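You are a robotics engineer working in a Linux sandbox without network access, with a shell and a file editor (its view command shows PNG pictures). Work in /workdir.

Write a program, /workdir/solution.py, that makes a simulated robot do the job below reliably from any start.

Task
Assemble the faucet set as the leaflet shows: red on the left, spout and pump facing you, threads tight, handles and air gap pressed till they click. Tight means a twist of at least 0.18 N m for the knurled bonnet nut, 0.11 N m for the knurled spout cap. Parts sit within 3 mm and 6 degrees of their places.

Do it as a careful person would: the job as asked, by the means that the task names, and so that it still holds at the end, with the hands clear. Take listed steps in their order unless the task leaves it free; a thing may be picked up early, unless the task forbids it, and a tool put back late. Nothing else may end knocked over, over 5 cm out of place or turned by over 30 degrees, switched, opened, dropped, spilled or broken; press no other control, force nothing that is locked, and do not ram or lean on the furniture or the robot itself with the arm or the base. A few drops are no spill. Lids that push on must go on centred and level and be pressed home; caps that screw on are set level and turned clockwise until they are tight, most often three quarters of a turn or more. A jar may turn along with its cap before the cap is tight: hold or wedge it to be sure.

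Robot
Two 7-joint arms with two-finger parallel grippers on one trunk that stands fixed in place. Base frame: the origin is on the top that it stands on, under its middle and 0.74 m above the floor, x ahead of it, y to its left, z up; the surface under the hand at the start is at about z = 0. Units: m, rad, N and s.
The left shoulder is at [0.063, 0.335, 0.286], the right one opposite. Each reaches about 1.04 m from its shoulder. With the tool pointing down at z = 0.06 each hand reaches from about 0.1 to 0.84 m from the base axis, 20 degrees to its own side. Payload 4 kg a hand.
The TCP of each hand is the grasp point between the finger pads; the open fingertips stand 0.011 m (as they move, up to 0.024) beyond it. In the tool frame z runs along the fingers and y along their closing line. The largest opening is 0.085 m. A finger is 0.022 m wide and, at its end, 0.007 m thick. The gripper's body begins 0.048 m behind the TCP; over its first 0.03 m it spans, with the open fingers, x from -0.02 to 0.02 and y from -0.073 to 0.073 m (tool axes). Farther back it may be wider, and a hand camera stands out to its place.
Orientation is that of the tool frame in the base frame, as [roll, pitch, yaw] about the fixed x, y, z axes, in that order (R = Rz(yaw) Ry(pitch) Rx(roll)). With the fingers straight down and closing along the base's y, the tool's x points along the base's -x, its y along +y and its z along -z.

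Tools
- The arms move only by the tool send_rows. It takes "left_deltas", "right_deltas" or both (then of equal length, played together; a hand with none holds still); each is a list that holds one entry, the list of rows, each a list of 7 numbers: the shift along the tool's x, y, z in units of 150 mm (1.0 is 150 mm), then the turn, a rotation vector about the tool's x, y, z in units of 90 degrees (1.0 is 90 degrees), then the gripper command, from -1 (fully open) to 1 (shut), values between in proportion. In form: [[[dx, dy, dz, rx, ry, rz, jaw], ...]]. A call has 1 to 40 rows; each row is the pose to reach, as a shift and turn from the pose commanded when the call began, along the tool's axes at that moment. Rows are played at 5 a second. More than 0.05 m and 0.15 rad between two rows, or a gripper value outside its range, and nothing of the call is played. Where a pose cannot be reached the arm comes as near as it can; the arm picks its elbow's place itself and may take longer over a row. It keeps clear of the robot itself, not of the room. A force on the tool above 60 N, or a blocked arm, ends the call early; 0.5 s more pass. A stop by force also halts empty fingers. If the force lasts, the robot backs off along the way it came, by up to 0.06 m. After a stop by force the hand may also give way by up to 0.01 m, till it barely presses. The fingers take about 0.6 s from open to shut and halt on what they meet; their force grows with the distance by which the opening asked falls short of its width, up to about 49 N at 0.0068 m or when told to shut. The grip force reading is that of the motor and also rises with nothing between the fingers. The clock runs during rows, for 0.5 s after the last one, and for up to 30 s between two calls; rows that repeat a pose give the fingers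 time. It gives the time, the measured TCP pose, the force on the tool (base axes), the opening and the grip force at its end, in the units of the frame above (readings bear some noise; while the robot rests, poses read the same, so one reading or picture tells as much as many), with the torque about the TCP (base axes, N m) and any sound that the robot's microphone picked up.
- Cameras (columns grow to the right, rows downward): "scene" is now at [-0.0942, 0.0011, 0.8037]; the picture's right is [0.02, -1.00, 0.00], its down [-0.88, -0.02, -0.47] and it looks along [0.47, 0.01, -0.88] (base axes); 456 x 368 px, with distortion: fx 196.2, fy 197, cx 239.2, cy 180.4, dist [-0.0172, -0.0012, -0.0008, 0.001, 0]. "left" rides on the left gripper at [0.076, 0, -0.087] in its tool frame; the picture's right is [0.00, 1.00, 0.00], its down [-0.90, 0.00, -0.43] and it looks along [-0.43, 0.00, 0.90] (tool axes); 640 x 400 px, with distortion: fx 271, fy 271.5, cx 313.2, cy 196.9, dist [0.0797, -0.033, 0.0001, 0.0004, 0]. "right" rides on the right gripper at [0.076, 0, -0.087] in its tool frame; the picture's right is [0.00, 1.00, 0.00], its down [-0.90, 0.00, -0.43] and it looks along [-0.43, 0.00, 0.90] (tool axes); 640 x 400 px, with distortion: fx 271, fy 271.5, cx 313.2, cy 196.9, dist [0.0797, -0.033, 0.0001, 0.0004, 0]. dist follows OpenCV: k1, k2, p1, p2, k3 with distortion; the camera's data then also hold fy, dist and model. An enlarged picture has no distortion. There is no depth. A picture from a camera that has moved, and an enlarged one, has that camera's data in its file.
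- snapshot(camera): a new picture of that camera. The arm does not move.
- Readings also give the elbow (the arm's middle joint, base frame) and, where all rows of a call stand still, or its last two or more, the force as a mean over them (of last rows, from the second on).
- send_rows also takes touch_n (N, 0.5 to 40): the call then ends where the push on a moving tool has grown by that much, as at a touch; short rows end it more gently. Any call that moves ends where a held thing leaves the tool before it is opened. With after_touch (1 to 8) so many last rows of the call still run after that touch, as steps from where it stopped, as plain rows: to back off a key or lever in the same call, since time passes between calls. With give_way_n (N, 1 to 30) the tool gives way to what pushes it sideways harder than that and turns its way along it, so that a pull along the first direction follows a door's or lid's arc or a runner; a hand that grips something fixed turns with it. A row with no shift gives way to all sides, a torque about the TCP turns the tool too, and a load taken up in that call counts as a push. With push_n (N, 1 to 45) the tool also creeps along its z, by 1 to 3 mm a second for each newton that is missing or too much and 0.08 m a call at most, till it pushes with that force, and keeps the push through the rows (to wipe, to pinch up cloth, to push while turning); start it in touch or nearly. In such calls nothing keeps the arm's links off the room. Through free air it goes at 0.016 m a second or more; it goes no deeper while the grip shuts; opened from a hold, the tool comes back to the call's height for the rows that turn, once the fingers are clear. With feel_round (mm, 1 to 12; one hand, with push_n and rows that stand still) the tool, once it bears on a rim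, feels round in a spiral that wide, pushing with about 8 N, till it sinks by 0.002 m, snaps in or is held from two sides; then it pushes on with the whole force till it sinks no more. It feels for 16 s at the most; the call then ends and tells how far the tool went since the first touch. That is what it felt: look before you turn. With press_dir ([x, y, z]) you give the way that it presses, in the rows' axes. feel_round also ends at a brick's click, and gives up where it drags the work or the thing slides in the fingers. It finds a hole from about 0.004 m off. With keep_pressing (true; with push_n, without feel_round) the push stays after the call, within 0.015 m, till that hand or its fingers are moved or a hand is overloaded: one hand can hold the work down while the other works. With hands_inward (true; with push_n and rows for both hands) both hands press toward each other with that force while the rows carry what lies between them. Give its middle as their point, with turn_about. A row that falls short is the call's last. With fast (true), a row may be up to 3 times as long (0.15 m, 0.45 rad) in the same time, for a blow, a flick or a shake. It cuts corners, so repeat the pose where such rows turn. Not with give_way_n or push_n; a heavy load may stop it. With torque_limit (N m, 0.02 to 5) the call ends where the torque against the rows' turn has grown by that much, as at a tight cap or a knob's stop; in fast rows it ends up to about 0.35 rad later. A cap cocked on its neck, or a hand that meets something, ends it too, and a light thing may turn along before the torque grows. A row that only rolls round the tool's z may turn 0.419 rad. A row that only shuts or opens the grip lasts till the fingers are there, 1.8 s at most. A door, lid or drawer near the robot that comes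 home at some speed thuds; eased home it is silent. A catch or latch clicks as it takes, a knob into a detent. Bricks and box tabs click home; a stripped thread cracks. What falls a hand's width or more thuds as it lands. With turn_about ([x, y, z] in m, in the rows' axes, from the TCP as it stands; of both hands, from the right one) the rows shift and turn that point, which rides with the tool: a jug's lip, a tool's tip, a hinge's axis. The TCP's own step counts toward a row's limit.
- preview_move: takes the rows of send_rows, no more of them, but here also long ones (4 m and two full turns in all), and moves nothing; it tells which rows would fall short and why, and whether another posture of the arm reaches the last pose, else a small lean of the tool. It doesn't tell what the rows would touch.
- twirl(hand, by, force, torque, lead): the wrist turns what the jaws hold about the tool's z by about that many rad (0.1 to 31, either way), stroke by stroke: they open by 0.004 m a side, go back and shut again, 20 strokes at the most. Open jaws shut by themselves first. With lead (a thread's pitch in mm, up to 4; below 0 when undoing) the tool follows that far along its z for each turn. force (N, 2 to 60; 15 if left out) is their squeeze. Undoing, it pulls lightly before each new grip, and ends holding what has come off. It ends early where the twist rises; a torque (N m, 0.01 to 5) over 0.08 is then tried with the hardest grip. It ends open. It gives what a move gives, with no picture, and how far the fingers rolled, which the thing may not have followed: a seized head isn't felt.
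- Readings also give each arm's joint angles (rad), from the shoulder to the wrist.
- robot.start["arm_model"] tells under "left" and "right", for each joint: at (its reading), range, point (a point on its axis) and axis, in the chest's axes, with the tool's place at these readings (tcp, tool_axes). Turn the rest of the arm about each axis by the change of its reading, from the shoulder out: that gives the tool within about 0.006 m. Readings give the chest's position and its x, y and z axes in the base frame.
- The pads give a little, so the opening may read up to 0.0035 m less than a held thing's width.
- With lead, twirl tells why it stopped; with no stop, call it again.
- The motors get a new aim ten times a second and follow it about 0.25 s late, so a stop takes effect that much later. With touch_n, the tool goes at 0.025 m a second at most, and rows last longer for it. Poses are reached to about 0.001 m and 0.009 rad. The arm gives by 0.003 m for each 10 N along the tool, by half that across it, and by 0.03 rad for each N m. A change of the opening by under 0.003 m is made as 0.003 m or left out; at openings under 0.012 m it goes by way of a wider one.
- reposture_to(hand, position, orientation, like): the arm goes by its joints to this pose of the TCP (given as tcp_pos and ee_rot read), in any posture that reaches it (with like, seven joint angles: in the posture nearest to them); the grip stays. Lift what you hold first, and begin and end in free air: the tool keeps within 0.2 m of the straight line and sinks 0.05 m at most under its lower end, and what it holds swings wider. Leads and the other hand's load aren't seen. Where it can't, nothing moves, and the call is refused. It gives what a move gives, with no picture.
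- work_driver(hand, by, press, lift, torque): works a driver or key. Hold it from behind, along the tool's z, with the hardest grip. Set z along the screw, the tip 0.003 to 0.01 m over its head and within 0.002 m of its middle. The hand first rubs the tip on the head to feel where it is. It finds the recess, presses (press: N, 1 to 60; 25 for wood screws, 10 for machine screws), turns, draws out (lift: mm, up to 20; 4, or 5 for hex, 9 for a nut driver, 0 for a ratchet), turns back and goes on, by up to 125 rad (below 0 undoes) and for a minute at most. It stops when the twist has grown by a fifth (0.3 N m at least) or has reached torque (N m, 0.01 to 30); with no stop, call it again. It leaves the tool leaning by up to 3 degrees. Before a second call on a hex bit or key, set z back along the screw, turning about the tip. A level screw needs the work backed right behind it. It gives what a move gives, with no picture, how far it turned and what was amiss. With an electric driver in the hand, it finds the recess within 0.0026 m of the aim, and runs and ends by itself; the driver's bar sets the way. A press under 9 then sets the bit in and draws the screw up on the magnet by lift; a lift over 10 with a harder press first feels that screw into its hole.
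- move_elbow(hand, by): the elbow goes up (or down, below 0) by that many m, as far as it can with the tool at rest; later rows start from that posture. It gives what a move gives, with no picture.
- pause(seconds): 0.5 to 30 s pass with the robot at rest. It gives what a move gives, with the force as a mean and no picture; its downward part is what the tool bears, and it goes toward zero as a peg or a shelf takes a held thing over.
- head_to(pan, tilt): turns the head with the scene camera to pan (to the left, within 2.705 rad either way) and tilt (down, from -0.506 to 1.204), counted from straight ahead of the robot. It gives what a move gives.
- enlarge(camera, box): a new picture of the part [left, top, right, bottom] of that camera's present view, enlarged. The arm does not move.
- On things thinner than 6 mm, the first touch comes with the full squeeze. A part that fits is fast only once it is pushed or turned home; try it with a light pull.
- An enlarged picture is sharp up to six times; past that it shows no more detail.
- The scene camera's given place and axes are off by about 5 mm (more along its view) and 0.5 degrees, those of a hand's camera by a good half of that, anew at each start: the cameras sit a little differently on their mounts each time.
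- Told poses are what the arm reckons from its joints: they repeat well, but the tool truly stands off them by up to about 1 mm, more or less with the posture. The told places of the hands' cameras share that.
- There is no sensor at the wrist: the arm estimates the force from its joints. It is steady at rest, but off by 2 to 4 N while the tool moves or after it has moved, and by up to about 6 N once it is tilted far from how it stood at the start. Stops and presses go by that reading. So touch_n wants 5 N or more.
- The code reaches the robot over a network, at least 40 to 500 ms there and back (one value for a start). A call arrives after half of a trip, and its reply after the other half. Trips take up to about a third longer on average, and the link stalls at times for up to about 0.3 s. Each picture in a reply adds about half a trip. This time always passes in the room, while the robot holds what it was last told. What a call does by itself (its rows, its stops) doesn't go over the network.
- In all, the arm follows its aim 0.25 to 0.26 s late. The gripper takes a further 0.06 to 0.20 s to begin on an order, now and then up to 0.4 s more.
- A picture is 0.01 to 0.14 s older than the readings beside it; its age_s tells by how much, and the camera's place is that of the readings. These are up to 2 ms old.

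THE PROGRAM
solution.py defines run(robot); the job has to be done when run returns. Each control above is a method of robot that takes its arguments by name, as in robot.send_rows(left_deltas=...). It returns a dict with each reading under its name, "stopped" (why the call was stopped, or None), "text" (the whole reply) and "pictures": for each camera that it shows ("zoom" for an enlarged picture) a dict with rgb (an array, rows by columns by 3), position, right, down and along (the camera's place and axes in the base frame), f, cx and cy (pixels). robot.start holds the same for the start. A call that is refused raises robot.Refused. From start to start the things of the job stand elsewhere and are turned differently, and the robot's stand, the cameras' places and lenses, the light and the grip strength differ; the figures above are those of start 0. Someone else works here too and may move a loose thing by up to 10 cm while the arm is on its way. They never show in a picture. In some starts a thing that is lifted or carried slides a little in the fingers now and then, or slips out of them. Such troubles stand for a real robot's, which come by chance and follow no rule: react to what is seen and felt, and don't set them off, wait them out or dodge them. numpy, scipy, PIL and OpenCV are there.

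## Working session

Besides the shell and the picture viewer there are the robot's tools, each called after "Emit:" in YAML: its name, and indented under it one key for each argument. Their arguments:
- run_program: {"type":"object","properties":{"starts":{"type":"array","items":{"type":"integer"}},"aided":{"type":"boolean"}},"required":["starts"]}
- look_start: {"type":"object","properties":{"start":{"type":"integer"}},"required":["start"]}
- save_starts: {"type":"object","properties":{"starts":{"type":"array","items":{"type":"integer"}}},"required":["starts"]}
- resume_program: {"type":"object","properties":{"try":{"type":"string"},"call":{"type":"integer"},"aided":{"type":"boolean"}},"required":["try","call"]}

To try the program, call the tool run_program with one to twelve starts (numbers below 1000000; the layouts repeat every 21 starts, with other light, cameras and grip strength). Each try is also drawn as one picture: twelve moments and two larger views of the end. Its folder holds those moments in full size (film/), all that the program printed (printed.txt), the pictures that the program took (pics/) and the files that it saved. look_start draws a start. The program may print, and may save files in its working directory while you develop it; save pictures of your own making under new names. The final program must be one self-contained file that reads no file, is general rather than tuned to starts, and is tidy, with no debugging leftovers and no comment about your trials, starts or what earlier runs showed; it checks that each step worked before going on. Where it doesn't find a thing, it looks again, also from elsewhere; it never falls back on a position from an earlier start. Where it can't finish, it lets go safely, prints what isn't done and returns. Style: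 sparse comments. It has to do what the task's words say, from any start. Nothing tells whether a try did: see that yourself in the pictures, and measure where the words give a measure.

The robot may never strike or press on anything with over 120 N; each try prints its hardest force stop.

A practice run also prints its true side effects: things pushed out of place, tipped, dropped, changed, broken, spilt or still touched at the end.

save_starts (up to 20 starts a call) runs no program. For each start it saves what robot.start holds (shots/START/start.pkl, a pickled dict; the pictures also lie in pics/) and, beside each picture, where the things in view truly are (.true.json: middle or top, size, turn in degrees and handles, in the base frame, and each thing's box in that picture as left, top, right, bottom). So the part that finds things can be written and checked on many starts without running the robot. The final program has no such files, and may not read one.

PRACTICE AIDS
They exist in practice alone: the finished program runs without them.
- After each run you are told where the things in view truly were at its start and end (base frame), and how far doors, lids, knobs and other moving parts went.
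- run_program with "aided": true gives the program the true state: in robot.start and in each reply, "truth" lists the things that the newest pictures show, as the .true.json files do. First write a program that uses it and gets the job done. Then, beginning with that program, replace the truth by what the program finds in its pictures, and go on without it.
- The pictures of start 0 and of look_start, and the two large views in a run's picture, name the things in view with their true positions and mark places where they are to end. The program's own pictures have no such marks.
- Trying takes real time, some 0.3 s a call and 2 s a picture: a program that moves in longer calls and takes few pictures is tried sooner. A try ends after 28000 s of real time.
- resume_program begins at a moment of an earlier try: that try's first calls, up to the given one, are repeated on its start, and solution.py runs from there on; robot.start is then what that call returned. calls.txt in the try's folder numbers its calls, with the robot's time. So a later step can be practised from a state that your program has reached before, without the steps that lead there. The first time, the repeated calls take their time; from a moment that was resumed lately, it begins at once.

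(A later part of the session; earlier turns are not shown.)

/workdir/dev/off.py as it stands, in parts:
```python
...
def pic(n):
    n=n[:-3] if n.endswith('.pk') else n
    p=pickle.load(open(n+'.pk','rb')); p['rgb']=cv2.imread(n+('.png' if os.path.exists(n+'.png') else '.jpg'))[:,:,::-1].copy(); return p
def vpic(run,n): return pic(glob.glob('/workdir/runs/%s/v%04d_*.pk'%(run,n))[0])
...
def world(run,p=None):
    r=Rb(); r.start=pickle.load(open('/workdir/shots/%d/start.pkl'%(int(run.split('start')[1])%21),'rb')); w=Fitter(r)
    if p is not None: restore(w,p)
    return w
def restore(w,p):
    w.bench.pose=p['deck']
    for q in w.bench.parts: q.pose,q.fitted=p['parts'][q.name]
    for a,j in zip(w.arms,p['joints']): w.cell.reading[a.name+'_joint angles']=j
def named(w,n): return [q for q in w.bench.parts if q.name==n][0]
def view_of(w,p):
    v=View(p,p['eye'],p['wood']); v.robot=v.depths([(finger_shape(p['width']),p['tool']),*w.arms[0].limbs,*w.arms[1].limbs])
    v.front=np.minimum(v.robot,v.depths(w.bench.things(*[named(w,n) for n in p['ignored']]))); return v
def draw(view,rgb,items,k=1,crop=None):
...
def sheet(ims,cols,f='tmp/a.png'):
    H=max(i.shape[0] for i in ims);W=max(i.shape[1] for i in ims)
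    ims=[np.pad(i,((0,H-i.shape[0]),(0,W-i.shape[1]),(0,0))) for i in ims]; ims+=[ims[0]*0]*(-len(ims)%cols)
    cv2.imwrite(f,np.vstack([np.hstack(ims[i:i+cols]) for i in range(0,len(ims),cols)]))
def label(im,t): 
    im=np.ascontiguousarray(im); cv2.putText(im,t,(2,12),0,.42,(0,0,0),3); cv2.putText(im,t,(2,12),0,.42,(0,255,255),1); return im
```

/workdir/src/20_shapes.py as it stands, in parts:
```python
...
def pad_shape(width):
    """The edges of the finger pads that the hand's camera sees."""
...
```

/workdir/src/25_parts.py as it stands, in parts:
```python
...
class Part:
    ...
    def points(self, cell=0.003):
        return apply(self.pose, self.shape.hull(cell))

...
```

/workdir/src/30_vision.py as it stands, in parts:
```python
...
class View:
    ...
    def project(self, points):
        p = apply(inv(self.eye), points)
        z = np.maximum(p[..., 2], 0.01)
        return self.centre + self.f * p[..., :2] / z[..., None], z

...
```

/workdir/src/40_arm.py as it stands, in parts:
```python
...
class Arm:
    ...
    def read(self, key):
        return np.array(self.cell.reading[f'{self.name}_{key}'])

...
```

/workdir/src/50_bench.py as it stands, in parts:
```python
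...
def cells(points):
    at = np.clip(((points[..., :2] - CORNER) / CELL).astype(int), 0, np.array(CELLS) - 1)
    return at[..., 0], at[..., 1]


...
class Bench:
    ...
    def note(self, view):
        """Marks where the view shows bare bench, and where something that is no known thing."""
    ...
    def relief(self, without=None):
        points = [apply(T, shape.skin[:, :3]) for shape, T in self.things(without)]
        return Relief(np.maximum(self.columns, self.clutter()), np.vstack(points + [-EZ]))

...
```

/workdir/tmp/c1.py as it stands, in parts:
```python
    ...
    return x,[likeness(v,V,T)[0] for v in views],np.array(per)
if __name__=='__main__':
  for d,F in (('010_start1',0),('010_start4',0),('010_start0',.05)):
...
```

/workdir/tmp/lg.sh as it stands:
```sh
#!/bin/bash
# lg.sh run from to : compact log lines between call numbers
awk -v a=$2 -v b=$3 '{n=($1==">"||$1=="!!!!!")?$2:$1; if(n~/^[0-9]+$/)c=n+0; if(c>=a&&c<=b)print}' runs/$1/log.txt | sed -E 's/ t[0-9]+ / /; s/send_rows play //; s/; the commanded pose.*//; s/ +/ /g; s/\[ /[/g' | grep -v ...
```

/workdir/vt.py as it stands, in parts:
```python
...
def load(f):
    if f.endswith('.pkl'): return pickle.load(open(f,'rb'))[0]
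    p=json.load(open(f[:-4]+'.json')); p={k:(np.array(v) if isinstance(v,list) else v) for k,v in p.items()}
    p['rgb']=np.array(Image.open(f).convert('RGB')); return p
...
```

View /workdir/tmp/a.png

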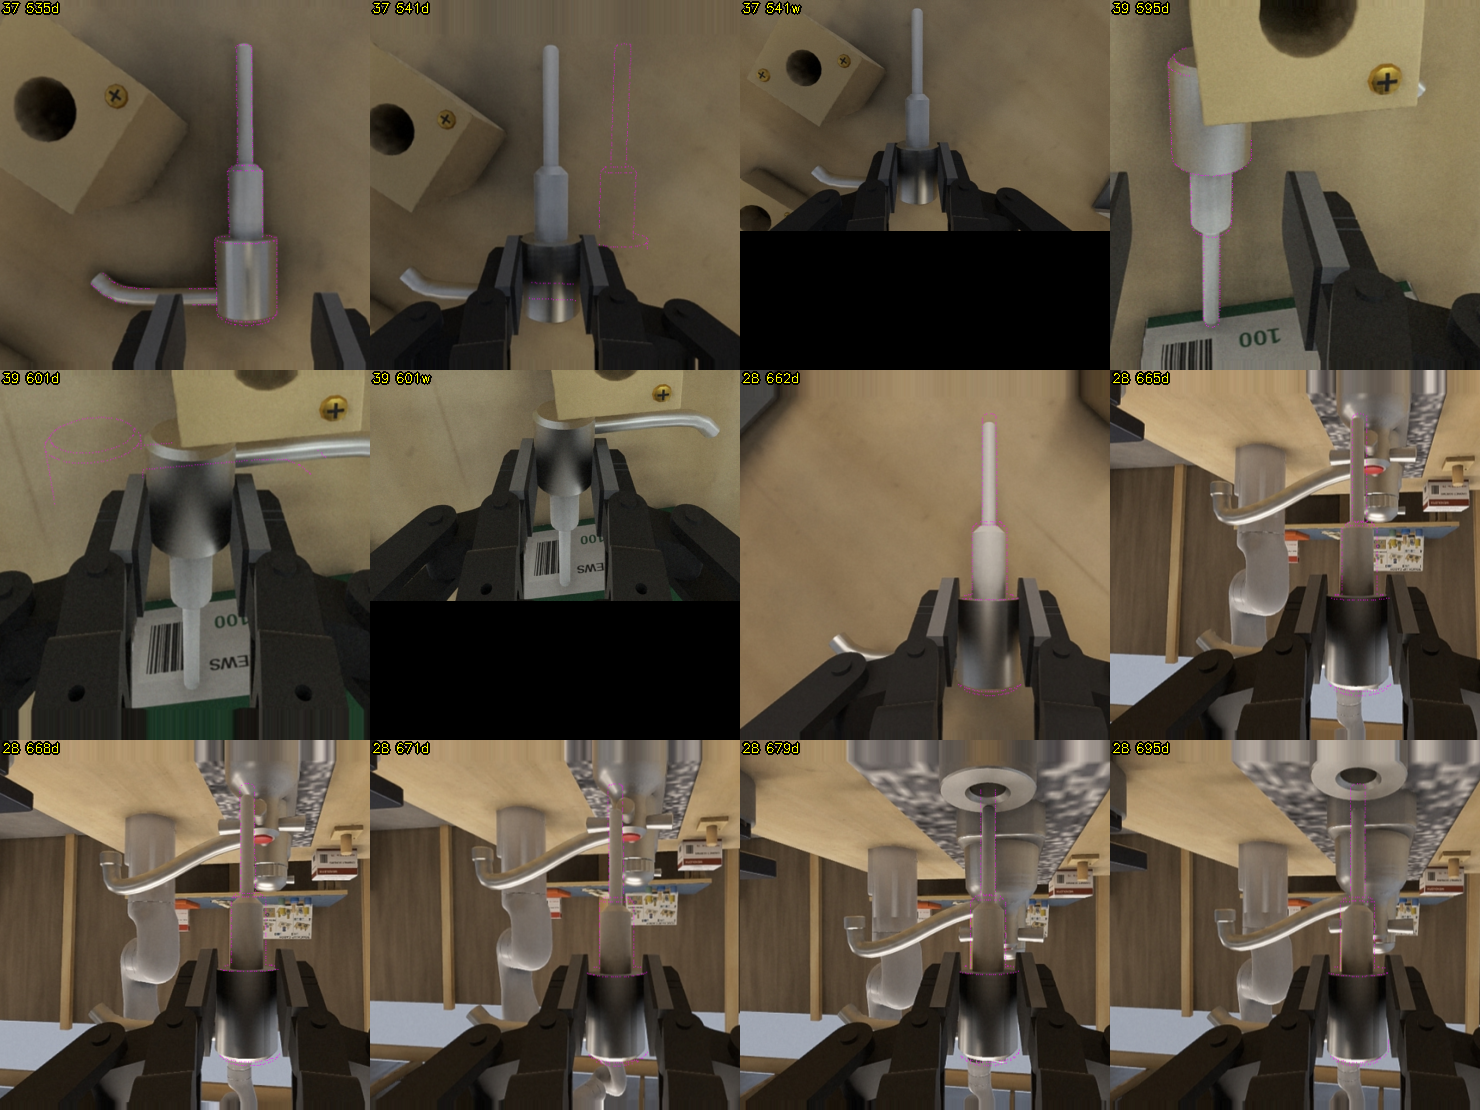

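```bash
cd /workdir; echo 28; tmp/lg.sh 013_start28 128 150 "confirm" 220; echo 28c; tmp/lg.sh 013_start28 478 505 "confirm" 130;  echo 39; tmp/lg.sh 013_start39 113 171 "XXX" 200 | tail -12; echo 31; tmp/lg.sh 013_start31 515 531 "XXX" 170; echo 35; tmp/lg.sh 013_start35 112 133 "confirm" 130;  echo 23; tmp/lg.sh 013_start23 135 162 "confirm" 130
```

```text
28
140 approach left w56 open 70 tilt 15 cost 5.5 2.8 seats False at [174.5 -214.3 24.7] slide [0. 0. 0.]
142 reach_in miss [0.4 0.4 -0.3]
146 load w56.0 moved [-0.4 -0.2 0. ] [-0.2 0.9 -0.2] b-1.0 like 0.92 0.99 0.52 err[-0. 1.3 -1.2] lean 1/0
 > 148 line left hand out of reach, approached as far as the arm can: row 28 (row 28: joint 6 at its end (1 is at the shoulder); short by 0.012 m and 0.07 rad)
 > 150 reposture_to jump travel it found no way there; nothing moved
!!!!! 150 deck plate the arm did not get there
28c
479 load w40.0 moved [-0.3 0.1 -0.2] [0. -0.3 -0. ] b0.0 like 1.00 1.00 0.99 err[-0.2 -0.9 -0.2] lean 0/0
481 load w40.0 moved [0.5 -0.2 0.2] [0.1 0.1 -0. ] b0.0 like 0.99 1.00 0.99 err[-0.8 -0.8 0.1] lean 0/0
481 sink False tilt 15 off [0.2 0.7 26. ] F [0.5 -0.9 -1.9] TRUE [-1. 179. 110.] yaw 105.0 tilt 0 z [0.092, 0.128]
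484 load w40.0 moved [-0.3 0.3 -0.2] [-0.1 -0.1 -0. ] b0.0 like 0.99 1.00 0.99 err[-0.7 -1.3 -0.5] lean 0/0
485 sight_place shift [-2.4 -0.8 0.1] 0.82
488 load w40.0 moved [-0.1 -0.1 -0.1] [0. 0.1 0. ] b0.0 like 0.99 1.00 0.99 err[-0.1 -0.5 -0.2] lean 0/0
489 sight_place shift [-2.3 -0.8 0.1] 0.90
492 load w40.0 moved [0.2 -0.2 0.1] [0.1 -0. 0. ] b0.0 like 0.99 1.00 0.99 err[-0.1 -0.5 -0.2] lean 0/0
493 sight_place shift [-2.3 -0.7 0.1] 0.90
496 load w40.0 moved [-0.1 -0. -0.1] [-0. -0.1 0. ] b0.0 like 0.99 1.00 0.99 err[-0.5 -0.6 -0.2] lean 0/0
497 sight_place shift [-2.3 -0.6 0.1] 0.89
 > 500 line stopped in row 3 (right hand): touch
 feel went [0.3 0.1 -0.1] tip 107.0 foot 83.8 F [-0.6 -1.2 -0.4]
 push went [0.7 0.2 -0.2] tip 106.8 foot 83.6 F [-1.1 -2. 9.6]
 > 502 push the right tool went since the first touch: [-0.0009, -0.0101, -0.0104] | stopped in row 10 (right hand): it sank and b
 push went [-1. -10. -10.3] tip 96.4 foot 73.2 F [0.6 0.1 -0.8]
503 load w39.6 moved [1.5 0.4 -2.7] [-0.8 29.8 0.4] b0.0 like 0.86 1.00 0.99 / 0.98 1.00 0.98 err[-0.4 -0.8 -0.1] lean 32/32
505 load w39.6 moved [-0.2 0. -0.2] [0. -0.1 -0. ] b0.0 like 0.99 1.00 0.99 err[-0.6 -0.9 -0.4] lean 32/32
505 sink False tilt 13 off [1.2 4.3 33.2] F [0.7 -0.1 -3.2] TRUE [-1. 173. 115.] yaw 108.0 tilt 32 z [0.086, 0.143]
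!!!!! 505 pump collar it cannot be put there as it sits in the fingers
39
134 confirm True like 0.90 0.96 1.00 err[0.6 -0.6 0.1] lean 82/82
134 approach left w0 open 0 tilt 15 cost -0.9 0.4 seats False at [280.5 -137.3 33.4] slide [-35.4 -35.4 0. ]
136 reach_in miss [0.7 0.2 0.2]
146 confirm False like 0.37 0.14 1.00 err[-4.1 -29.3 0. ] lean 82/82
154 confirm True like 0.91 0.90 1.00 err[0.3 -0.1 0.1] lean 82/82
158 confirm True like 0.92 0.92 1.00 err[0. -0.2 -0. ] lean 82/82
158 approach left w0 open 0 tilt 30 cost -4.4 0.4 seats False at [250.2 -193.2 34.4] slide [-73.9 30.6 0. ]
160 reach_in miss [-0.1 0.4 -0.1]
166 confirm False like 0.48 0.11 1.00 err[-6.3 -8.2 0.5] lean 82/82
 > 169 line left hand out of reach, approached as far as the arm can: row 29 (row 29: the arm would meet the other arm; short by 0.007 m and 0.035 rad)
 > 171 reposture_to jump travel it found no way there; nothing moved
!!!!! 171 cold cartridge the arm did not get there
31
517 load w42.4 moved [2.3 0.2 -0.5] [-0.8 -0.3 -0. ] b-0.6 like 0.77 0.98 0.99 err[-0.7 -3.1 0.8] lean 1/1
518 sight_place shift [-1.7 -2.1 -0. ] 0.74
521 load w42.4 moved [-0.1 0.2 0.2] [-0.6 0.5 0. ] b-0.6 like 0.82 0.99 0.98 err[-1.1 -2.4 0.1] lean 1/2
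522 sight_place shift [-1.6 -2.2 0. ] 0.71
 > 523 line stopped in row 18 (right hand): touch
 feel went [0.7 -1.3 -38.4] tip 109.1 foot 89.7 F [-0.4 1. 1.7]
 push went [0.2 0. -0.5] tip 108.6 foot 89.2 F [-2.1 -0.7 11.1]
525 load w42.4 moved [-0.3 0.1 -0.2] [-0.2 -0.4 0. ] b-0.6 like 0.78 0.99 0.98 err[-0.9 -3.1 0.4] lean 1/1
525 sink True tilt 1 off [0.4 0.3 1.4] F [-2.1 -0.7 11.1] TRUE [0. -177. 112.] yaw 149.0 tilt 1 z [0.088, 0.136]
531 inspect False like 0.74 1.00 1.00 / 0.64 1.00 1.00 off [-3.7 4.8 13.8] lean 10.4 yaw 59.6 TRUE [0. -178. 112.] yaw 149.0 tilt 0 z [0.089, 0.135]
!!!!! 531 air gap cover it does not sit right
===== air gap cover real 1080
35
112 approach right w56 open 70 tilt 2 cost 0.9 0.0 seats True at [127.5 166.6 20.8] slide [0. 0. 0.]
114 reach_in miss [0.1 0.4 -1.1]
118 load w56.4 moved [-0.3 -0.3 -0.4] [0.1 0.7 -0.2] b-1.8 like 0.82 0.93 0.72 err[-1.2 -1.8 -1.5] lean 2/0
121 load w56.4 moved [-0.2 0.9 -1. ] [-0. -0.2 -0.7] b-1.8 like 0.86 0.96 0.72 err[-0.3 -2.3 -1.1] lean 0/1
122 sight_place shift [0.5 0.5 -0. ] 0.78
125 load w56.4 moved [0.1 -0.4 0.4] [-0. -0.2 0.3] b-1.8 like 0.90 0.96 0.72 err[-0.5 -2. -0.9] lean 0/1
126 sight_place shift [0.2 0.6 -0. ] 0.78
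 > 127 line stopped in row 18 (right hand): touch
 feel went [0.4 -1.1 -35.2] tip 150.4 foot 149.2 F [1.1 -0.6 -0.8]
 push went [0.2 -0.9 -2.5] tip 147.9 foot 147.2 F [1.3 -4.8 8.7]
 > 129 line stopped in row 5 (right hand): touch
 feel went [-0.8 0.5 -4.9] tip 143.0 foot 141.9 F [-0.6 -2. -0.6]
 push went [0.6 -0.7 -0.9] tip 142.1 foot 141.3 F [-0.4 -6. 9.2]
131 load w55.9 moved [1.3 -1. -8.3] [-0.1 -7.6 0.9] b-1.8 like 0.85 0.95 0.65 / 0.81 0.95 0.65 err[-1.2 -2.4 -0.4] lean 8/8
133 load w55.9 moved [-0.1 -0.1 0.4] [0.2 0.3 0.1] b-1.8 like 0.85 0.95 0.65 err[-0.4 -2.1 -0.7] lean 7/7
133 sink False tilt 0 off [-0.7 -1. 112.4] F [0.8 0.6 -2. ] TRUE [0. 3. 207.] yaw -91.0 tilt 7 z [0.181, 0.233]
!!!!! 133 deck plate it cannot be put there as it sits in the fingers
23
138 approach left w56 open 70 tilt 3 cost 1.7 0.4 seats True at [213.2 -45.3 22.4] slide [0. 0. 0.]
140 reach_in miss [0.5 -0.5 -0.7]
144 load w56.4 moved [-0.8 -1.6 -0.1] [0.2 -0.7 0.3] b0.0 like 0.84 0.99 0.71 err[-1.2 -1.7 -1.2] lean 3/0
148 load w56.4 moved [1. 2. -0.1] [0.5 0.2 -0.3] b0.0 like 0.86 1.00 0.71 err[0.4 0.4 -0.9] lean 0/2
149 sight_place shift [1.9 -0.9 -0. ] 0.74
152 load w56.4 moved [-0. 0.1 -0.8] [0. -0.4 -0.1] b0.0 like 0.81 0.99 0.71 err[-0.2 -0.4 -0.7] lean 1/2
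153 sight_place shift [2.2 -0.7 0. ] 0.53
 > 154 line stopped in row 17 (left hand): touch
 feel went [-1.2 0.8 -32.7] tip 154.4 foot 150.9 F [-0.7 -1.1 -1.2]
 push went [-1. 0.1 -26.8] tip 127.6 foot 124.1 F [-3.2 -2.8 0.1]
 > 156 line stopped in row 9 (left hand): touch
 feel went [0.2 -0.2 -16.6] tip 111.0 foot 107.7 F [-3.4 -1.1 -0.3]
 push went [-0.4 0.9 -14.6] tip 96.3 foot 94.0 F [-5. 0.7 5.4]
 > 158 line stopped in row 3 (left hand): touch
 feel went [0.3 0.2 -4. ] tip 92.3 foot 89.2 F [-3. 0.1 0.4]
 push went [0. 0. -0.3] tip 92.0 foot 88.8 F [-6.6 3.4 8.9]
160 load w56.0 moved [0.6 -0.7 -5.6] [-0. -4.2 0.4] b0.0 like 0.86 0.97 0.56 / 0.86 0.97 0.56 err[0.4 0.1 -0.7] lean 4/5
162 load w56.0 moved [0.4 0.4 -0. ] [-0. -1.3 -0.4] b0.0 like 0.81 1.00 0.65 err[-0.4 0.1 -1. ] lean 5/4
162 sink False tilt 2 off [1.5 0.7 110.1] F [0.5 -1.4 -4.1] TRUE [4. -1. 205.] yaw 89.0 tilt 4 z [0.184, 0.225]
!!!!! 162 deck plate it cannot be put there as it sits in the fingers
```

```bash
cd /workdir; cat tmp/v7.py; cat tmp/p1.py; grep -h " sink " runs/013_start*/log.txt | awk '{print $4}' | sort | uniq -c; for s in runs/013_start*; do awk -v s=$s '/=====/{p=$2" "$3" "$4} / sink False/{print s,p}' $s/log.txt; done | sed 's/runs.013_start//; s/real//' | uniq -c
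```

```text
exec(open('dev/off.py').read())
ims=[]
for run in sys.argv[1:]:
    ps=[pic(f) for f in sorted(glob.glob(f'runs/{run}/v*_survey.pk'))]
    w=world(run); vs=[]
    for p in ps: restore(w,p); vs.append(view_of(w,p))
    t0=time.time(); w.identify(vs,w.bench.parts); print(run,'%.0fs'%(time.time()-t0),[q.name for q in w.bench.parts if q.pose is None])
    for v in vs: w.bench.note(v)
    top=w.bench.relief().top; im=cv2.applyColorMap((np.sqrt(top/.36)*255).astype(np.uint8),cv2.COLORMAP_TURBO)
    im[(top==0)&~w.bench.bare]=(90,90,90)
    ims.append(label(im[::-1,::-1][50:560,130:870].copy(),run))
sheet(ims,2)
exec(open('dev/off.py').read()); exec(open('dev/truth.py').read())
import json
class Rb: pass
for s in map(int,sys.argv[1:]):
    r=Rb(); r.start=pickle.load(open(f'shots/{s}/start.pkl','rb')); c=Cell(r); b=Bench(c.arms)
    th=list({(t['name'],tuple(t['centre'])):t for cam in ('scene','left','right') for t in json.load(open(f'shots/{s}/pics/000_{cam}.true.json'))['things']}.values())
    b.pose=true_parts(b.parts,th)
    out=[];t0=time.time()
    for part in b.parts:
        if part.pose is None: out.append(part.name+" ?"); continue
        for k in range(3):
            t1=time.time(); m=b.plan(part)
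            if m.cost==np.inf: out.append(part.name+' NONE'); break
            if m.cost>5 or not m.seats or m.slide.any() or k: out.append('%s %s%.0f w%.0f c%.1f %s slide%s %.0fs'%(part.name,m.arm.name[0],np.arccos(-m.take.tool[2,2])/DEG,m.width/MM,m.cost,'S' if m.seats else 'lay',np.round(m.slide[:2]/MM),time.time()-t1))
            if m.width: break
            part.pose=pose(m.slide-unit(m.slide)*.006)@part.pose
        part.pose=b.place(part)
    print(s,'%.0fs'%(time.time()-t0),' | '.join(out),flush=True)
     26 False
     96 True
      1 21 hot cartridge 
      1 23 hot cartridge 
      1 23 deck plate 
      6 24 air gap cap
      1 28 hot cartridge 
      3 28 pump collar 
      1 28 soap pump 
      5 29 spout cap 
      2 31 spout  609
      1 31 pump collar 
      1 35 deck plate 
      1 37 pump collar 
      1 38 pump collar 
      1 39 pump collar 
```

```bash
cd /workdir; cat > tmp/v9.py <<'EOF'
exec(open('dev/off.py').read())
# replay notes up to call n and draw the relief: v9.py run n run n
def replay(run,n):
    w=world(run)
    fs=[f for f in sorted(glob.glob(f'runs/{run}/v*.pk')) if int(f.split('/v')[1][:4])<=n]
    last=pic(fs[-1])
    sv=[pic(f) for f in fs if 'survey' in f]; first=[pic(f) for f in fs if 'confirm' in f][0]
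    for p in sv:
        restore(w,p); v=view_of(w,p); restore(w,first); w.bench.note(v)
    for f in fs:
        if '_spot' in f or '_seek' in f: p=pic(f); restore(w,p); w.bench.note(view_of(w,p))
    restore(w,last); return w,last
def hm(w,c=None,h=150):
    top=w.bench.relief().top; im=cv2.applyColorMap((np.sqrt(top/.36)*255).astype(np.uint8),cv2.COLORMAP_TURBO)
    im[(top==0)&~w.bench.bare]=(90,90,90)
    if c is None: return im[::-1,::-1][50:560,130:870].copy()
    i,j=cells(c); return cv2.resize(cv2.getRectSubPix(im,(2*h,2*h),(float(j),float(i)))[::-1,::-1],(500,500),interpolation=0)
if __name__=='__main__' and sys.argv[0].endswith('v9.py'):
    ims=[]
    for run,n in zip(sys.argv[1::2],sys.argv[2::2]):
        w,p=replay(run,int(n)); part=named(w,p['job'])
        ims.append(label(hm(w,part.middle,110),run))
        f=[f for f in sorted(glob.glob(f'runs/{run}/v*_spot.pk')) if int(f.split('/v')[1][:4])<=int(n)][-1]
        ims.append(pic(f)['rgb'][:,:,::-1])
    sheet(ims,2)
EOF
python3 tmp/v9.py 013_start31 596 013_start27 130
```

```text
(no output)
```

View /workdir/tmp/a.png

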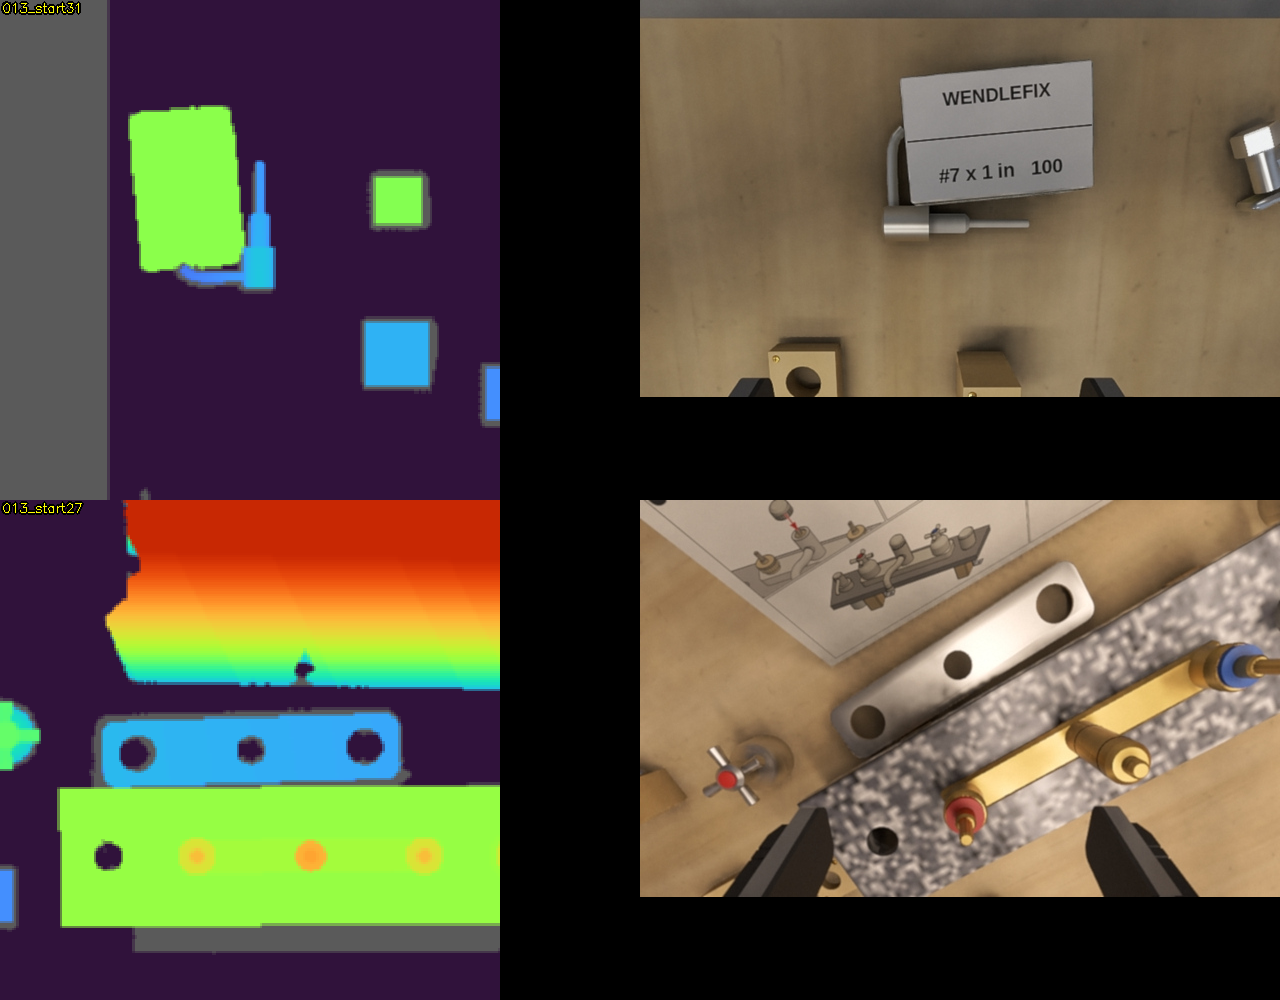

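```bash
cd /workdir; python3 - <<'EOF'
import json,glob
for s in (0,10):
    th={(t['name'],tuple(t['centre'])):t for cam in ('scene','left','right') for t in json.load(open(f'shots/{s}/pics/000_{cam}.true.json'))['things']}
    print(s,[(t['name'],t['centre'],t.get('size')) for t in th.values() if not any(k in t['name'] for k in ('cartridge','nut','handle','cap','cover','collar'))])
EOF
tmp/lg.sh 013_start27 100 130 | grep confirm | head -3; for s in 31 37 38 39 28; do awk '/===== pump collar/{f=1} /===== air gap cover/{f=0} f' runs/013_start$s/log.txt | grep -E "sink|feel went|first touch" | sed -E 's/ +/ /g; s/send_rows play//' | cut -c1-130; echo; done; for s in 21 23 28; do grep -m2 " sink " runs/013_start$s/log.txt | cut -c1-130; done
```

```text
0 [('deck plate', [0.13, -0.099, 0.01], [0.26, 0.056, 0.02]), ('swivel spout', [0.436, -0.335, 0.056], [0.038, 0.202, 0.096]), ('soap pump', [0.494, 0.234, 0.009], [0.026, 0.087, 0.109])]
10 [('deck plate', [0.23, -0.04, 0.01], [0.26, 0.056, 0.02]), ('swivel spout', [0.436, -0.385, 0.056], [0.038, 0.202, 0.096]), ('soap pump', [0.479, 0.538, 0.009], [0.026, 0.087, 0.109]), ('leaflet', [0.654, 0.006, 0.133], [0.42, 0.193, 0.265])]
109 confirm True like 0.68 1.00 1.00 err[0.3 1.2 -0.2] lean 0/0
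113 confirm True like 0.70 0.98 1.00 err[1.3 -0.4 -0.2] lean 0/0
117 confirm True like 0.70 1.00 1.00 err[-0.1 0.9 -0.1] lean 1/0
 feel went [-0.1 -0.6 -6.4] tip 104.7 foot 83.7 F [-0.4 -0.3 0.9]
475 t1101 sink False tilt 0 off [-0. -0.5 29.9] F [-0.9 1. -0.8] TRUE [ 1. 178. 114.] yaw -100.0 tilt 0 z [0.096, 0.132]
 feel went [ 0.3 -0.7 -19.7] tip 86.6 foot 65.7 F [ 0.1 -1.5 0.8]
496 t1122 sink True tilt 0 off [ 0.7 -0.4 -0. ] F [-1.2 -0.3 11.1] TRUE [ 1. 177. 84.] yaw -100.0 tilt 0 z [0.066, 0.102]

 feel went [ 0. 0.9 -4.9] tip 106.8 foot 84.8 F [-0.5 0.1 -0.1]
445 t1062 sink False tilt 15 off [ 1.2 0.8 29.3] F [-0.8 0.1 -1.8] TRUE [ 2. 178. 113.] yaw 114.0 tilt 2 z [0.094, 0.132]
 feel went [ 0.2 0. -1. ] tip 106.3 foot 84.6 F [-0.3 -0.4 -0.5]
 > 466  push the left tool went since the first touch: [-0.0027, 0.0002, -0.0179] | stopped in row 10 (left hand): it sank and bea
467 t1085 sink True tilt 17 off [-2.3 -0.2 0.5] F [-0.1 0. 0.6] TRUE [ -1. 178. 84.] yaw 114.0 tilt 0 z [0.066, 0.102]

 feel went [-0.6 -0.4 -7.1] tip 104.8 foot 83.6 F [ 1.5 -0.6 0.1]
485 t1264 sink False tilt 1 off [ 0.1 -0.8 29.6] F [ 0.3 -0.2 0.7] TRUE [ -2. 177. 114.] yaw -72.0 tilt 1 z [0.095, 0.132]
 feel went [ 0.1 0.1 -0.4] tip 104.9 foot 84.4 F [ 0. -1. 0.5]
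 > 506  push the right tool went since the first touch: [0.002, -0.0011, -0.018] | stopped in row 10 (right hand): it sank and bea
507 t1296 sink True tilt 3 off [ 2.2 -0.8 -0. ] F [1. 0. 1.] TRUE [ 0. 177. 84.] yaw -72.0 tilt 1 z [0.066, 0.103]

 feel went [ 1.2 -0.9 -5.8] tip 106.1 foot 84.1 F [0. 0.2 1.9]
524 t1421 sink False tilt 15 off [-0. -1.1 30.3] F [ 0.7 1.1 -0.5] TRUE [ -1. 177. 114.] yaw -153.0 tilt 2 z [0.095, 0.133]
 feel went [-0.2 0.9 -2.1] tip 106.1 foot 83.9 F [-0.3 0.1 1.7]
 > 545  push the left tool went since the first touch: [0.0009, 0.0014, -0.0177] | stopped in row 10 (left hand): it sank and bear
546 t1454 sink True tilt 12 off [1.6 1.3 0.1] F [ 1.2 -0.2 1.4] TRUE [ 1. 179. 84.] yaw -153.0 tilt 1 z [0.066, 0.102]

 feel went [ 1.3 1.1 -5.5] tip 107.0 foot 83.6 F [ 0.9 -1.4 -0.2]
481 t1170 sink False tilt 15 off [ 0.2 0.7 26. ] F [ 0.5 -0.9 -1.9] TRUE [ -1. 179. 110.] yaw 105.0 tilt 0 z [0.092, 0.128]
 feel went [ 0.3 0.1 -0.1] tip 107.0 foot 83.8 F [-0.6 -1.2 -0.4]
 > 502  push the right tool went since the first touch: [-0.0009, -0.0101, -0.0104] | stopped in row 10 (right hand): it sank and 
505 t1208 sink False tilt 13 off [ 1.2 4.3 33.2] F [ 0.7 -0.1 -3.2] TRUE [ -1. 173. 115.] yaw 108.0 tilt 32 z [0.086, 0.143]
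 feel went [-0.2 0. -5.5] tip 104.3 foot 83.9 F [ 0.1 -1.1 -0.2]
540 t1284 sink False tilt 0 off [-0.3 -0.3 27.2] F [-0.2 -0.5 -2.2] TRUE [ 1. 177. 111.] yaw 89.0 tilt 0 z [0.093, 0.129]
 feel went [ 0.5 0.5 -17.9] tip 86.4 foot 65.9 F [ 0.7 -1.3 -1.4]
561 t1307 sink True tilt 0 off [ 0.5 0.9 -0. ] F [-0.6 -4.6 9.4] TRUE [ 1. 179. 84.] yaw 89.0 tilt 0 z [0.066, 0.102]

77 t207 sink False tilt 17 off [-1.4  1.2 36.5] F [ 0.7  0.7 -1. ] TRUE [  2.  99. 163.] yaw -179.0 tilt 3 z [0.13, 0.196]
98 t232 sink True tilt 15 off [-1.9  0.8 -0.5] F [-4.9  1.6 10. ] TRUE [  1. 100. 126.] yaw -180.0 tilt 1 z [0.093, 0.158]
75 t189 sink False tilt 2 off [ 0.4  0.3 35.9] F [ 1.2  0.1 -1.3] TRUE [  4. 102. 164.] yaw -39.0 tilt 2 z [0.131, 0.196]
97 t216 sink True tilt 1 off [ 0.6 -1.4 -2. ] F [ 0.3 -1.6  1.2] TRUE [  0. 100. 126.] yaw 6.0 tilt 1 z [0.093, 0.158]
75 t189 sink False tilt 1 off [ 0.6  0.1 35. ] F [-0.1 -0.8 -2.4] TRUE [  2. 102. 162.] yaw 74.0 tilt 1 z [0.13, 0.194]
96 t213 sink True tilt 1 off [-0.6 -0.1 -2.2] F [-5.1 -5.  10.7] TRUE [  1. 100. 126.] yaw 14.0 tilt 0 z [0.094, 0.158]
```

```bash
cd /workdir; tmp/lg.sh 013_start23 1 97 "^[0-9]+ survey|reach_in|>|push|=====" 125; grep -h -A1 "sight_place" runs/013_start*/log.txt | grep sight_place | sed -E 's/.*\[ *//; s/\]//' | awk '{d=sqrt($1*$1+$2*$2); h[int(d)]++; a[int($4*10)]++} END{for(k=0;k<9;k++)printf "%d:%d ",k,h[k]; print ""; for(k=0;k<11;k++)printf "%d:%d ",k,a[k]}'
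```

```text
9 find_deck (array([-1., 2., 0.]), np.float64(-4.89), np.float64(0.52))
12 find_mount left [0.4 1.5 1.6] [-0.2 1.4 2.7] 0.96
deck left [-0. -0.2] -1.25 0.55
deck left [-0.1 -1.2] -1.85 0.54
33 find_mount right [-1.7 -0.8 3.7] [-0.3 1. 0.4] 0.97
deck right [1.5 0.4] -0.27 0.70
deck right [-1.9 -0.3] -0.61 0.73
52 confirm True like 0.95 0.98 1.00 err[-1.9 -2.8 -0.3] lean 0/0
56 confirm True like 0.98 0.98 1.00 err[-1.2 -2.8 -0.4] lean 0/0
56 approach right w14 open 28 tilt 0 cost 0.0 0.0 seats True at [259.8 56.2 56. ] slide [0. 0. 0.]
62 load w14.0 moved [-1.7 -2. 2. ] [-0.3 0.9 -0. ] b0.0 like 0.93 0.96 0.64 err[-0.1 -2.6 -3. ] lean 1/1
65 load w14.0 moved [-0.4 2.4 -0.1] [-1.9 0.1 -0.1] b0.0 like 0.82 0.98 0.67 err[-0.9 -0.7 -2.7] lean 2/1
66 sight_place shift [1. 0.4 0. ] 0.57
69 load w14.0 moved [0.3 -0.1 0. ] [0.2 0.4 -0. ] b0.0 like 0.82 0.98 0.67 err[-0.7 -0.7 -2.8] lean 1/2
70 sight_place shift [0.9 1.1 0. ] 0.64
 feel went [-1.2 0.4 -8.2] tip 149.0 foot 116.2 F [0.1 -0.2 0.5]
73 load w14.0 moved [0.5 0.1 0.1] [-0.1 1.6 -0. ] b0.0 like 0.82 0.93 0.68 err[-1.2 0.1 -2.2] lean 1/3
75 load w14.0 moved [-0.5 -0.1 0.1] [0. -1.9 0. ] b0.0 like 0.80 0.99 0.67 err[-0.8 -0.7 -2.6] lean 0/2
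75 sink False tilt 2 off [0.4 0.3 35.9] F [1.2 0.1 -1.3] TRUE [4. 102. 164.] yaw -39.0 tilt 2 z [0.131, 0.196]
78 load w14.0 moved [-0.7 -0.4 -0.5] [1.3 -0.9 -0. ] b0.0 like 0.96 0.99 0.66 err[-0.5 -1.1 -2.2] lean 1/2
79 sight_place shift [-2.2 -0.1 -0. ] 0.64
82 load w14.0 moved [0.1 -0.4 -0.1] [0.4 0.5 0. ] b0.0 like 0.98 1.00 0.67 err[-0. -1.5 -2.4] lean 1/0
83 sight_place shift [-2.3 0.6 0. ] 0.65
86 load w14.0 moved [0.2 0.1 0.1] [-0. 0.1 -0. ] b0.0 like 0.98 1.00 0.67 err[-0.1 -1.8 -2.2] lean 0/1
87 sight_place shift [-2.3 1. 0. ] 0.66
90 load w14.0 moved [-0.1 0.1 -0.1] [0. -0.1 -0. ] b0.0 like 0.98 1.00 0.67 err[0. -1.6 -2. ] lean 0/1
91 sight_place shift [-2.3 1. 0.1] 0.67
 feel went [-1.5 -0.7 -4.3] tip 148.1 foot 115.7 F [-0.4 0. 1.7]
97 load w14.0 moved [-0.2 0.2 -0.2] [0.2 -1.1 -0. ] b0.0 like 0.99 1.00 0.49 err[-0.6 -0.6 -2.4] lean 1/1
97 sink True tilt 1 off [0.6 -1.4 -2. ] F [0.3 -1.6 1.2] TRUE [0. 100. 126.] yaw 6.0 tilt 1 z [0.093, 0.158]
0:59 1:106 2:126 3:41 4:12 5:1 6:0 7:0 8:0 
0:0 1:0 2:0 3:0 4:1 5:10 6:72 7:137 8:112 9:13 10:0 
```

```bash
cd /workdir; cat > tmp/s3.py <<'EOF'
exec(open('dev/off.py').read())
# like s2 but draws the pose believed AFTER the look (from the next saved view)
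ims=[]; S=300
for a in sys.argv[1:]:
    if 'start' in a: run=a; continue
    if a[0]=='s': S=int(a[1:]); continue
    n=int(a); p=vpic(run,n); w=world(run,p); v=view_of(w,p); part=named(w,p['job'])
    nx=pic([f for f in sorted(glob.glob(f'runs/{run}/v*.pk')) if int(f.split('/v')[1][:4])>n][0])
    T=p['tool']@nx['held'] if p['load'] else nx['parts'][part.name][0]
    if T is None: T=part.pose
    uv=v.project(part.points())[0]; c=(uv.min(0)+uv.max(0))/2; h=max(np.ptp(uv,axis=0))*.65+4
    im=draw(v,p['rgb'],[(part.shape,T)]+[(pad_shape(p['width']),p['tool'],(0,255,0))]*bool(p['load']))
    ims.append(label(cv2.resize(cv2.getRectSubPix(im,(int(2*h),int(2*h)),tuple(map(float,c))),(S,S),interpolation=cv2.INTER_AREA),run.split('start')[1]+' '+a))
sheet(ims,min(1500//S,len(ims)))
EOF
python3 tmp/s3.py s370 013_start23 62 65 82 013_start31 517 527 531 013_start29 $(grep -A12 "===== spout cap" runs/013_start29/log.txt | grep " load " | head -2 | cut -d' ' -f1); grep -A22 -m1 "===== spout cap" runs/013_start29/log.txt | grep -E " load |confirm|approach" | cut -c1-150
```

```text
285 t668 confirm True like 0.69 0.94 1.00 / 0.46 0.28 1.00 / 0.43 0.49 1.00 err[ 0.3  3.5 -0.1] lean 0/0
289 t672 confirm True like 0.75 0.94 1.00 / 0.38 0.23 1.00 / 0.31 0.44 1.00 err[-0.2  3.   1.8] lean 4/0
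289 t672 approach right w36 open 50 tilt 11 cost 1.2 2.5 seats True at [457.5  37.2  29.5] slide [0. 0. 0.]
295 load w36.8 moved [-0.3  2.4 -0.2] [ -0.7 -17.3   0.1] b0.0 like 0.87 0.97 0.96 / 0.93 0.97 0.96 err[0.6 2.7 1.8] lean 21/0
298 load w36.8 moved [-0.5 -0.   0.1] [-0.  0.  0.] b0.0 like 0.94 1.00 0.97 err[1.6 2.3 1.4] lean 0/21
302 load w36.8 moved [ 0.7  0.  -0.1] [-0.   0.6 -0. ] b0.0 like 0.81 1.00 0.97 err[1.6 1.8 1.3] lean 1/21
306 load w36.8 moved [ 0.1  0.1 -0.4] [-0.   0.1  0. ] b0.0 like 0.81 1.00 0.97 err[1.2 2.3 1.4] lean 0/20
308 load w36.8 moved [ 0.3 -0.1 -0.3] [ 0.   0.1 -0. ] b0.0 like 0.81 1.00 0.97 err[0.8 2.3 2.1] lean 0/20
311 load w36.8 moved [ 4.2 -2.1 -3.2] [ 0.6  2.2 -0.3] b0.0 like 0.86 1.00 1.00 / 0.86 1.00 1.00 err[-0.3  0.8  7.2] lean 2/19
314 load w36.8 moved [ 0.6 -0.1  0.1] [ 0.   0.2 -0. ] b0.0 like 0.85 1.00 1.00 err[0.3 1.6 7. ] lean 1/17
318 load w36.8 moved [-0.7  0.2  0.1] [-0.  -0.5  0.1] b0.0 like 0.93 1.00 1.00 err[-0.1  1.3  6.7] lean 1/11Traceback (most recent call last):
  File "/workdir/tmp/s3.py", line 7, in <module>
    n=int(a); p=vpic(run,n); w=world(run,p); v=view_of(w,p); part=named(w,p['job'])
                ~~~~^^^^^^^
  File "<string>", line 9, in vpic
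IndexError: list index out of range
```

View /workdir/tmp/a.png

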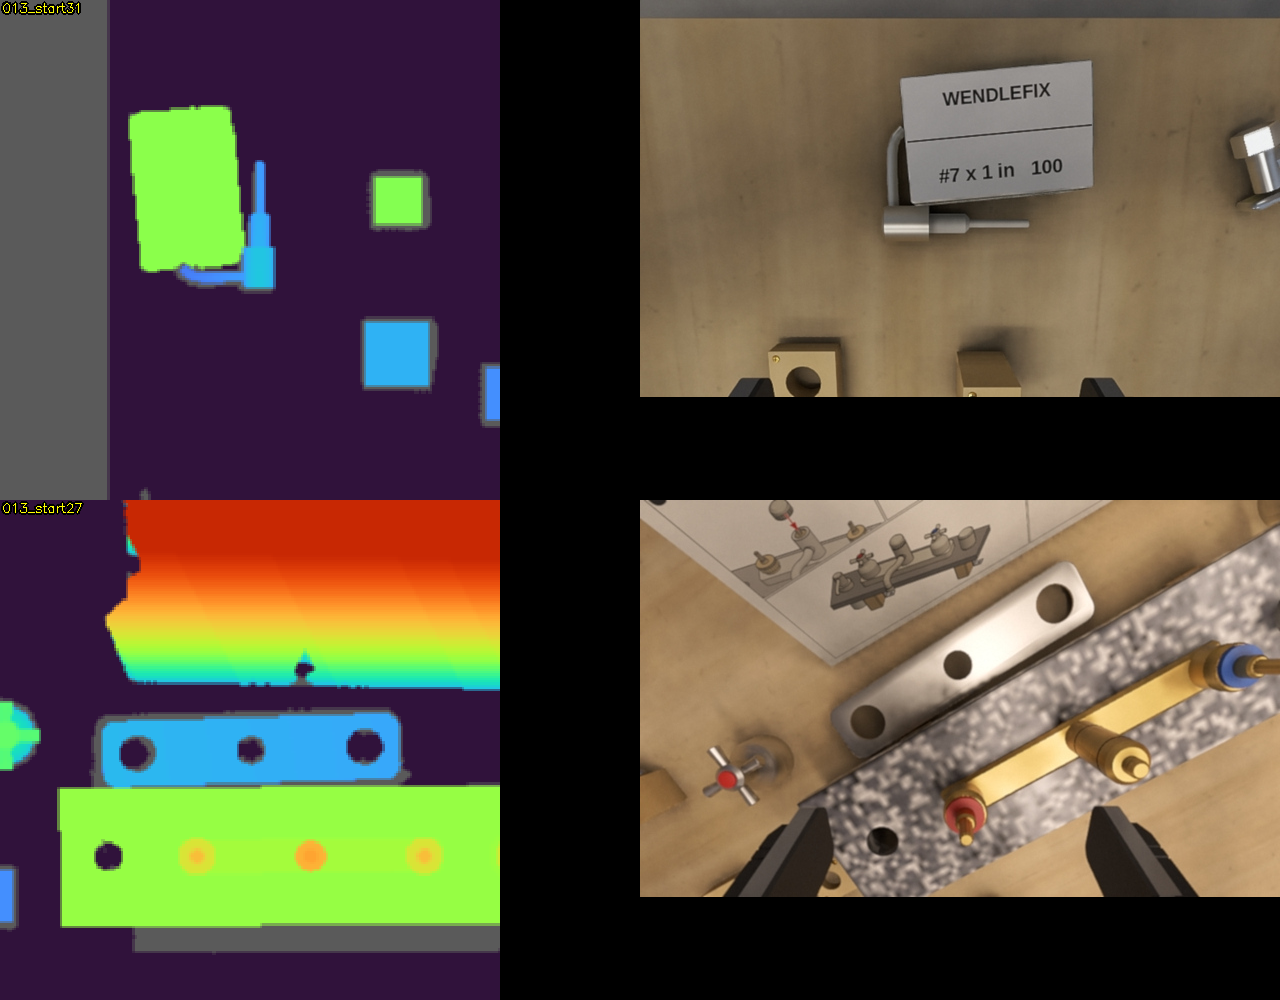

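```bash
cd /workdir; ls runs/013_start31/v05[12]*.pk runs/013_start31/v053*.pk | xargs -n1 basename | tr '\n' ' '; python3 tmp/s3.py s370 013_start23 62 65 82 013_start31 517 531 013_start29 295 302 311
```

```text
v0514_sight_load.pk v0517_sight_load.pk v0518_sight_place.pk v0521_sight_load.pk v0522_sight_place.pk v0525_sight_load.pk v0528_inspect.pk v0531_inspect.pk v0539_confirm.pk 
```

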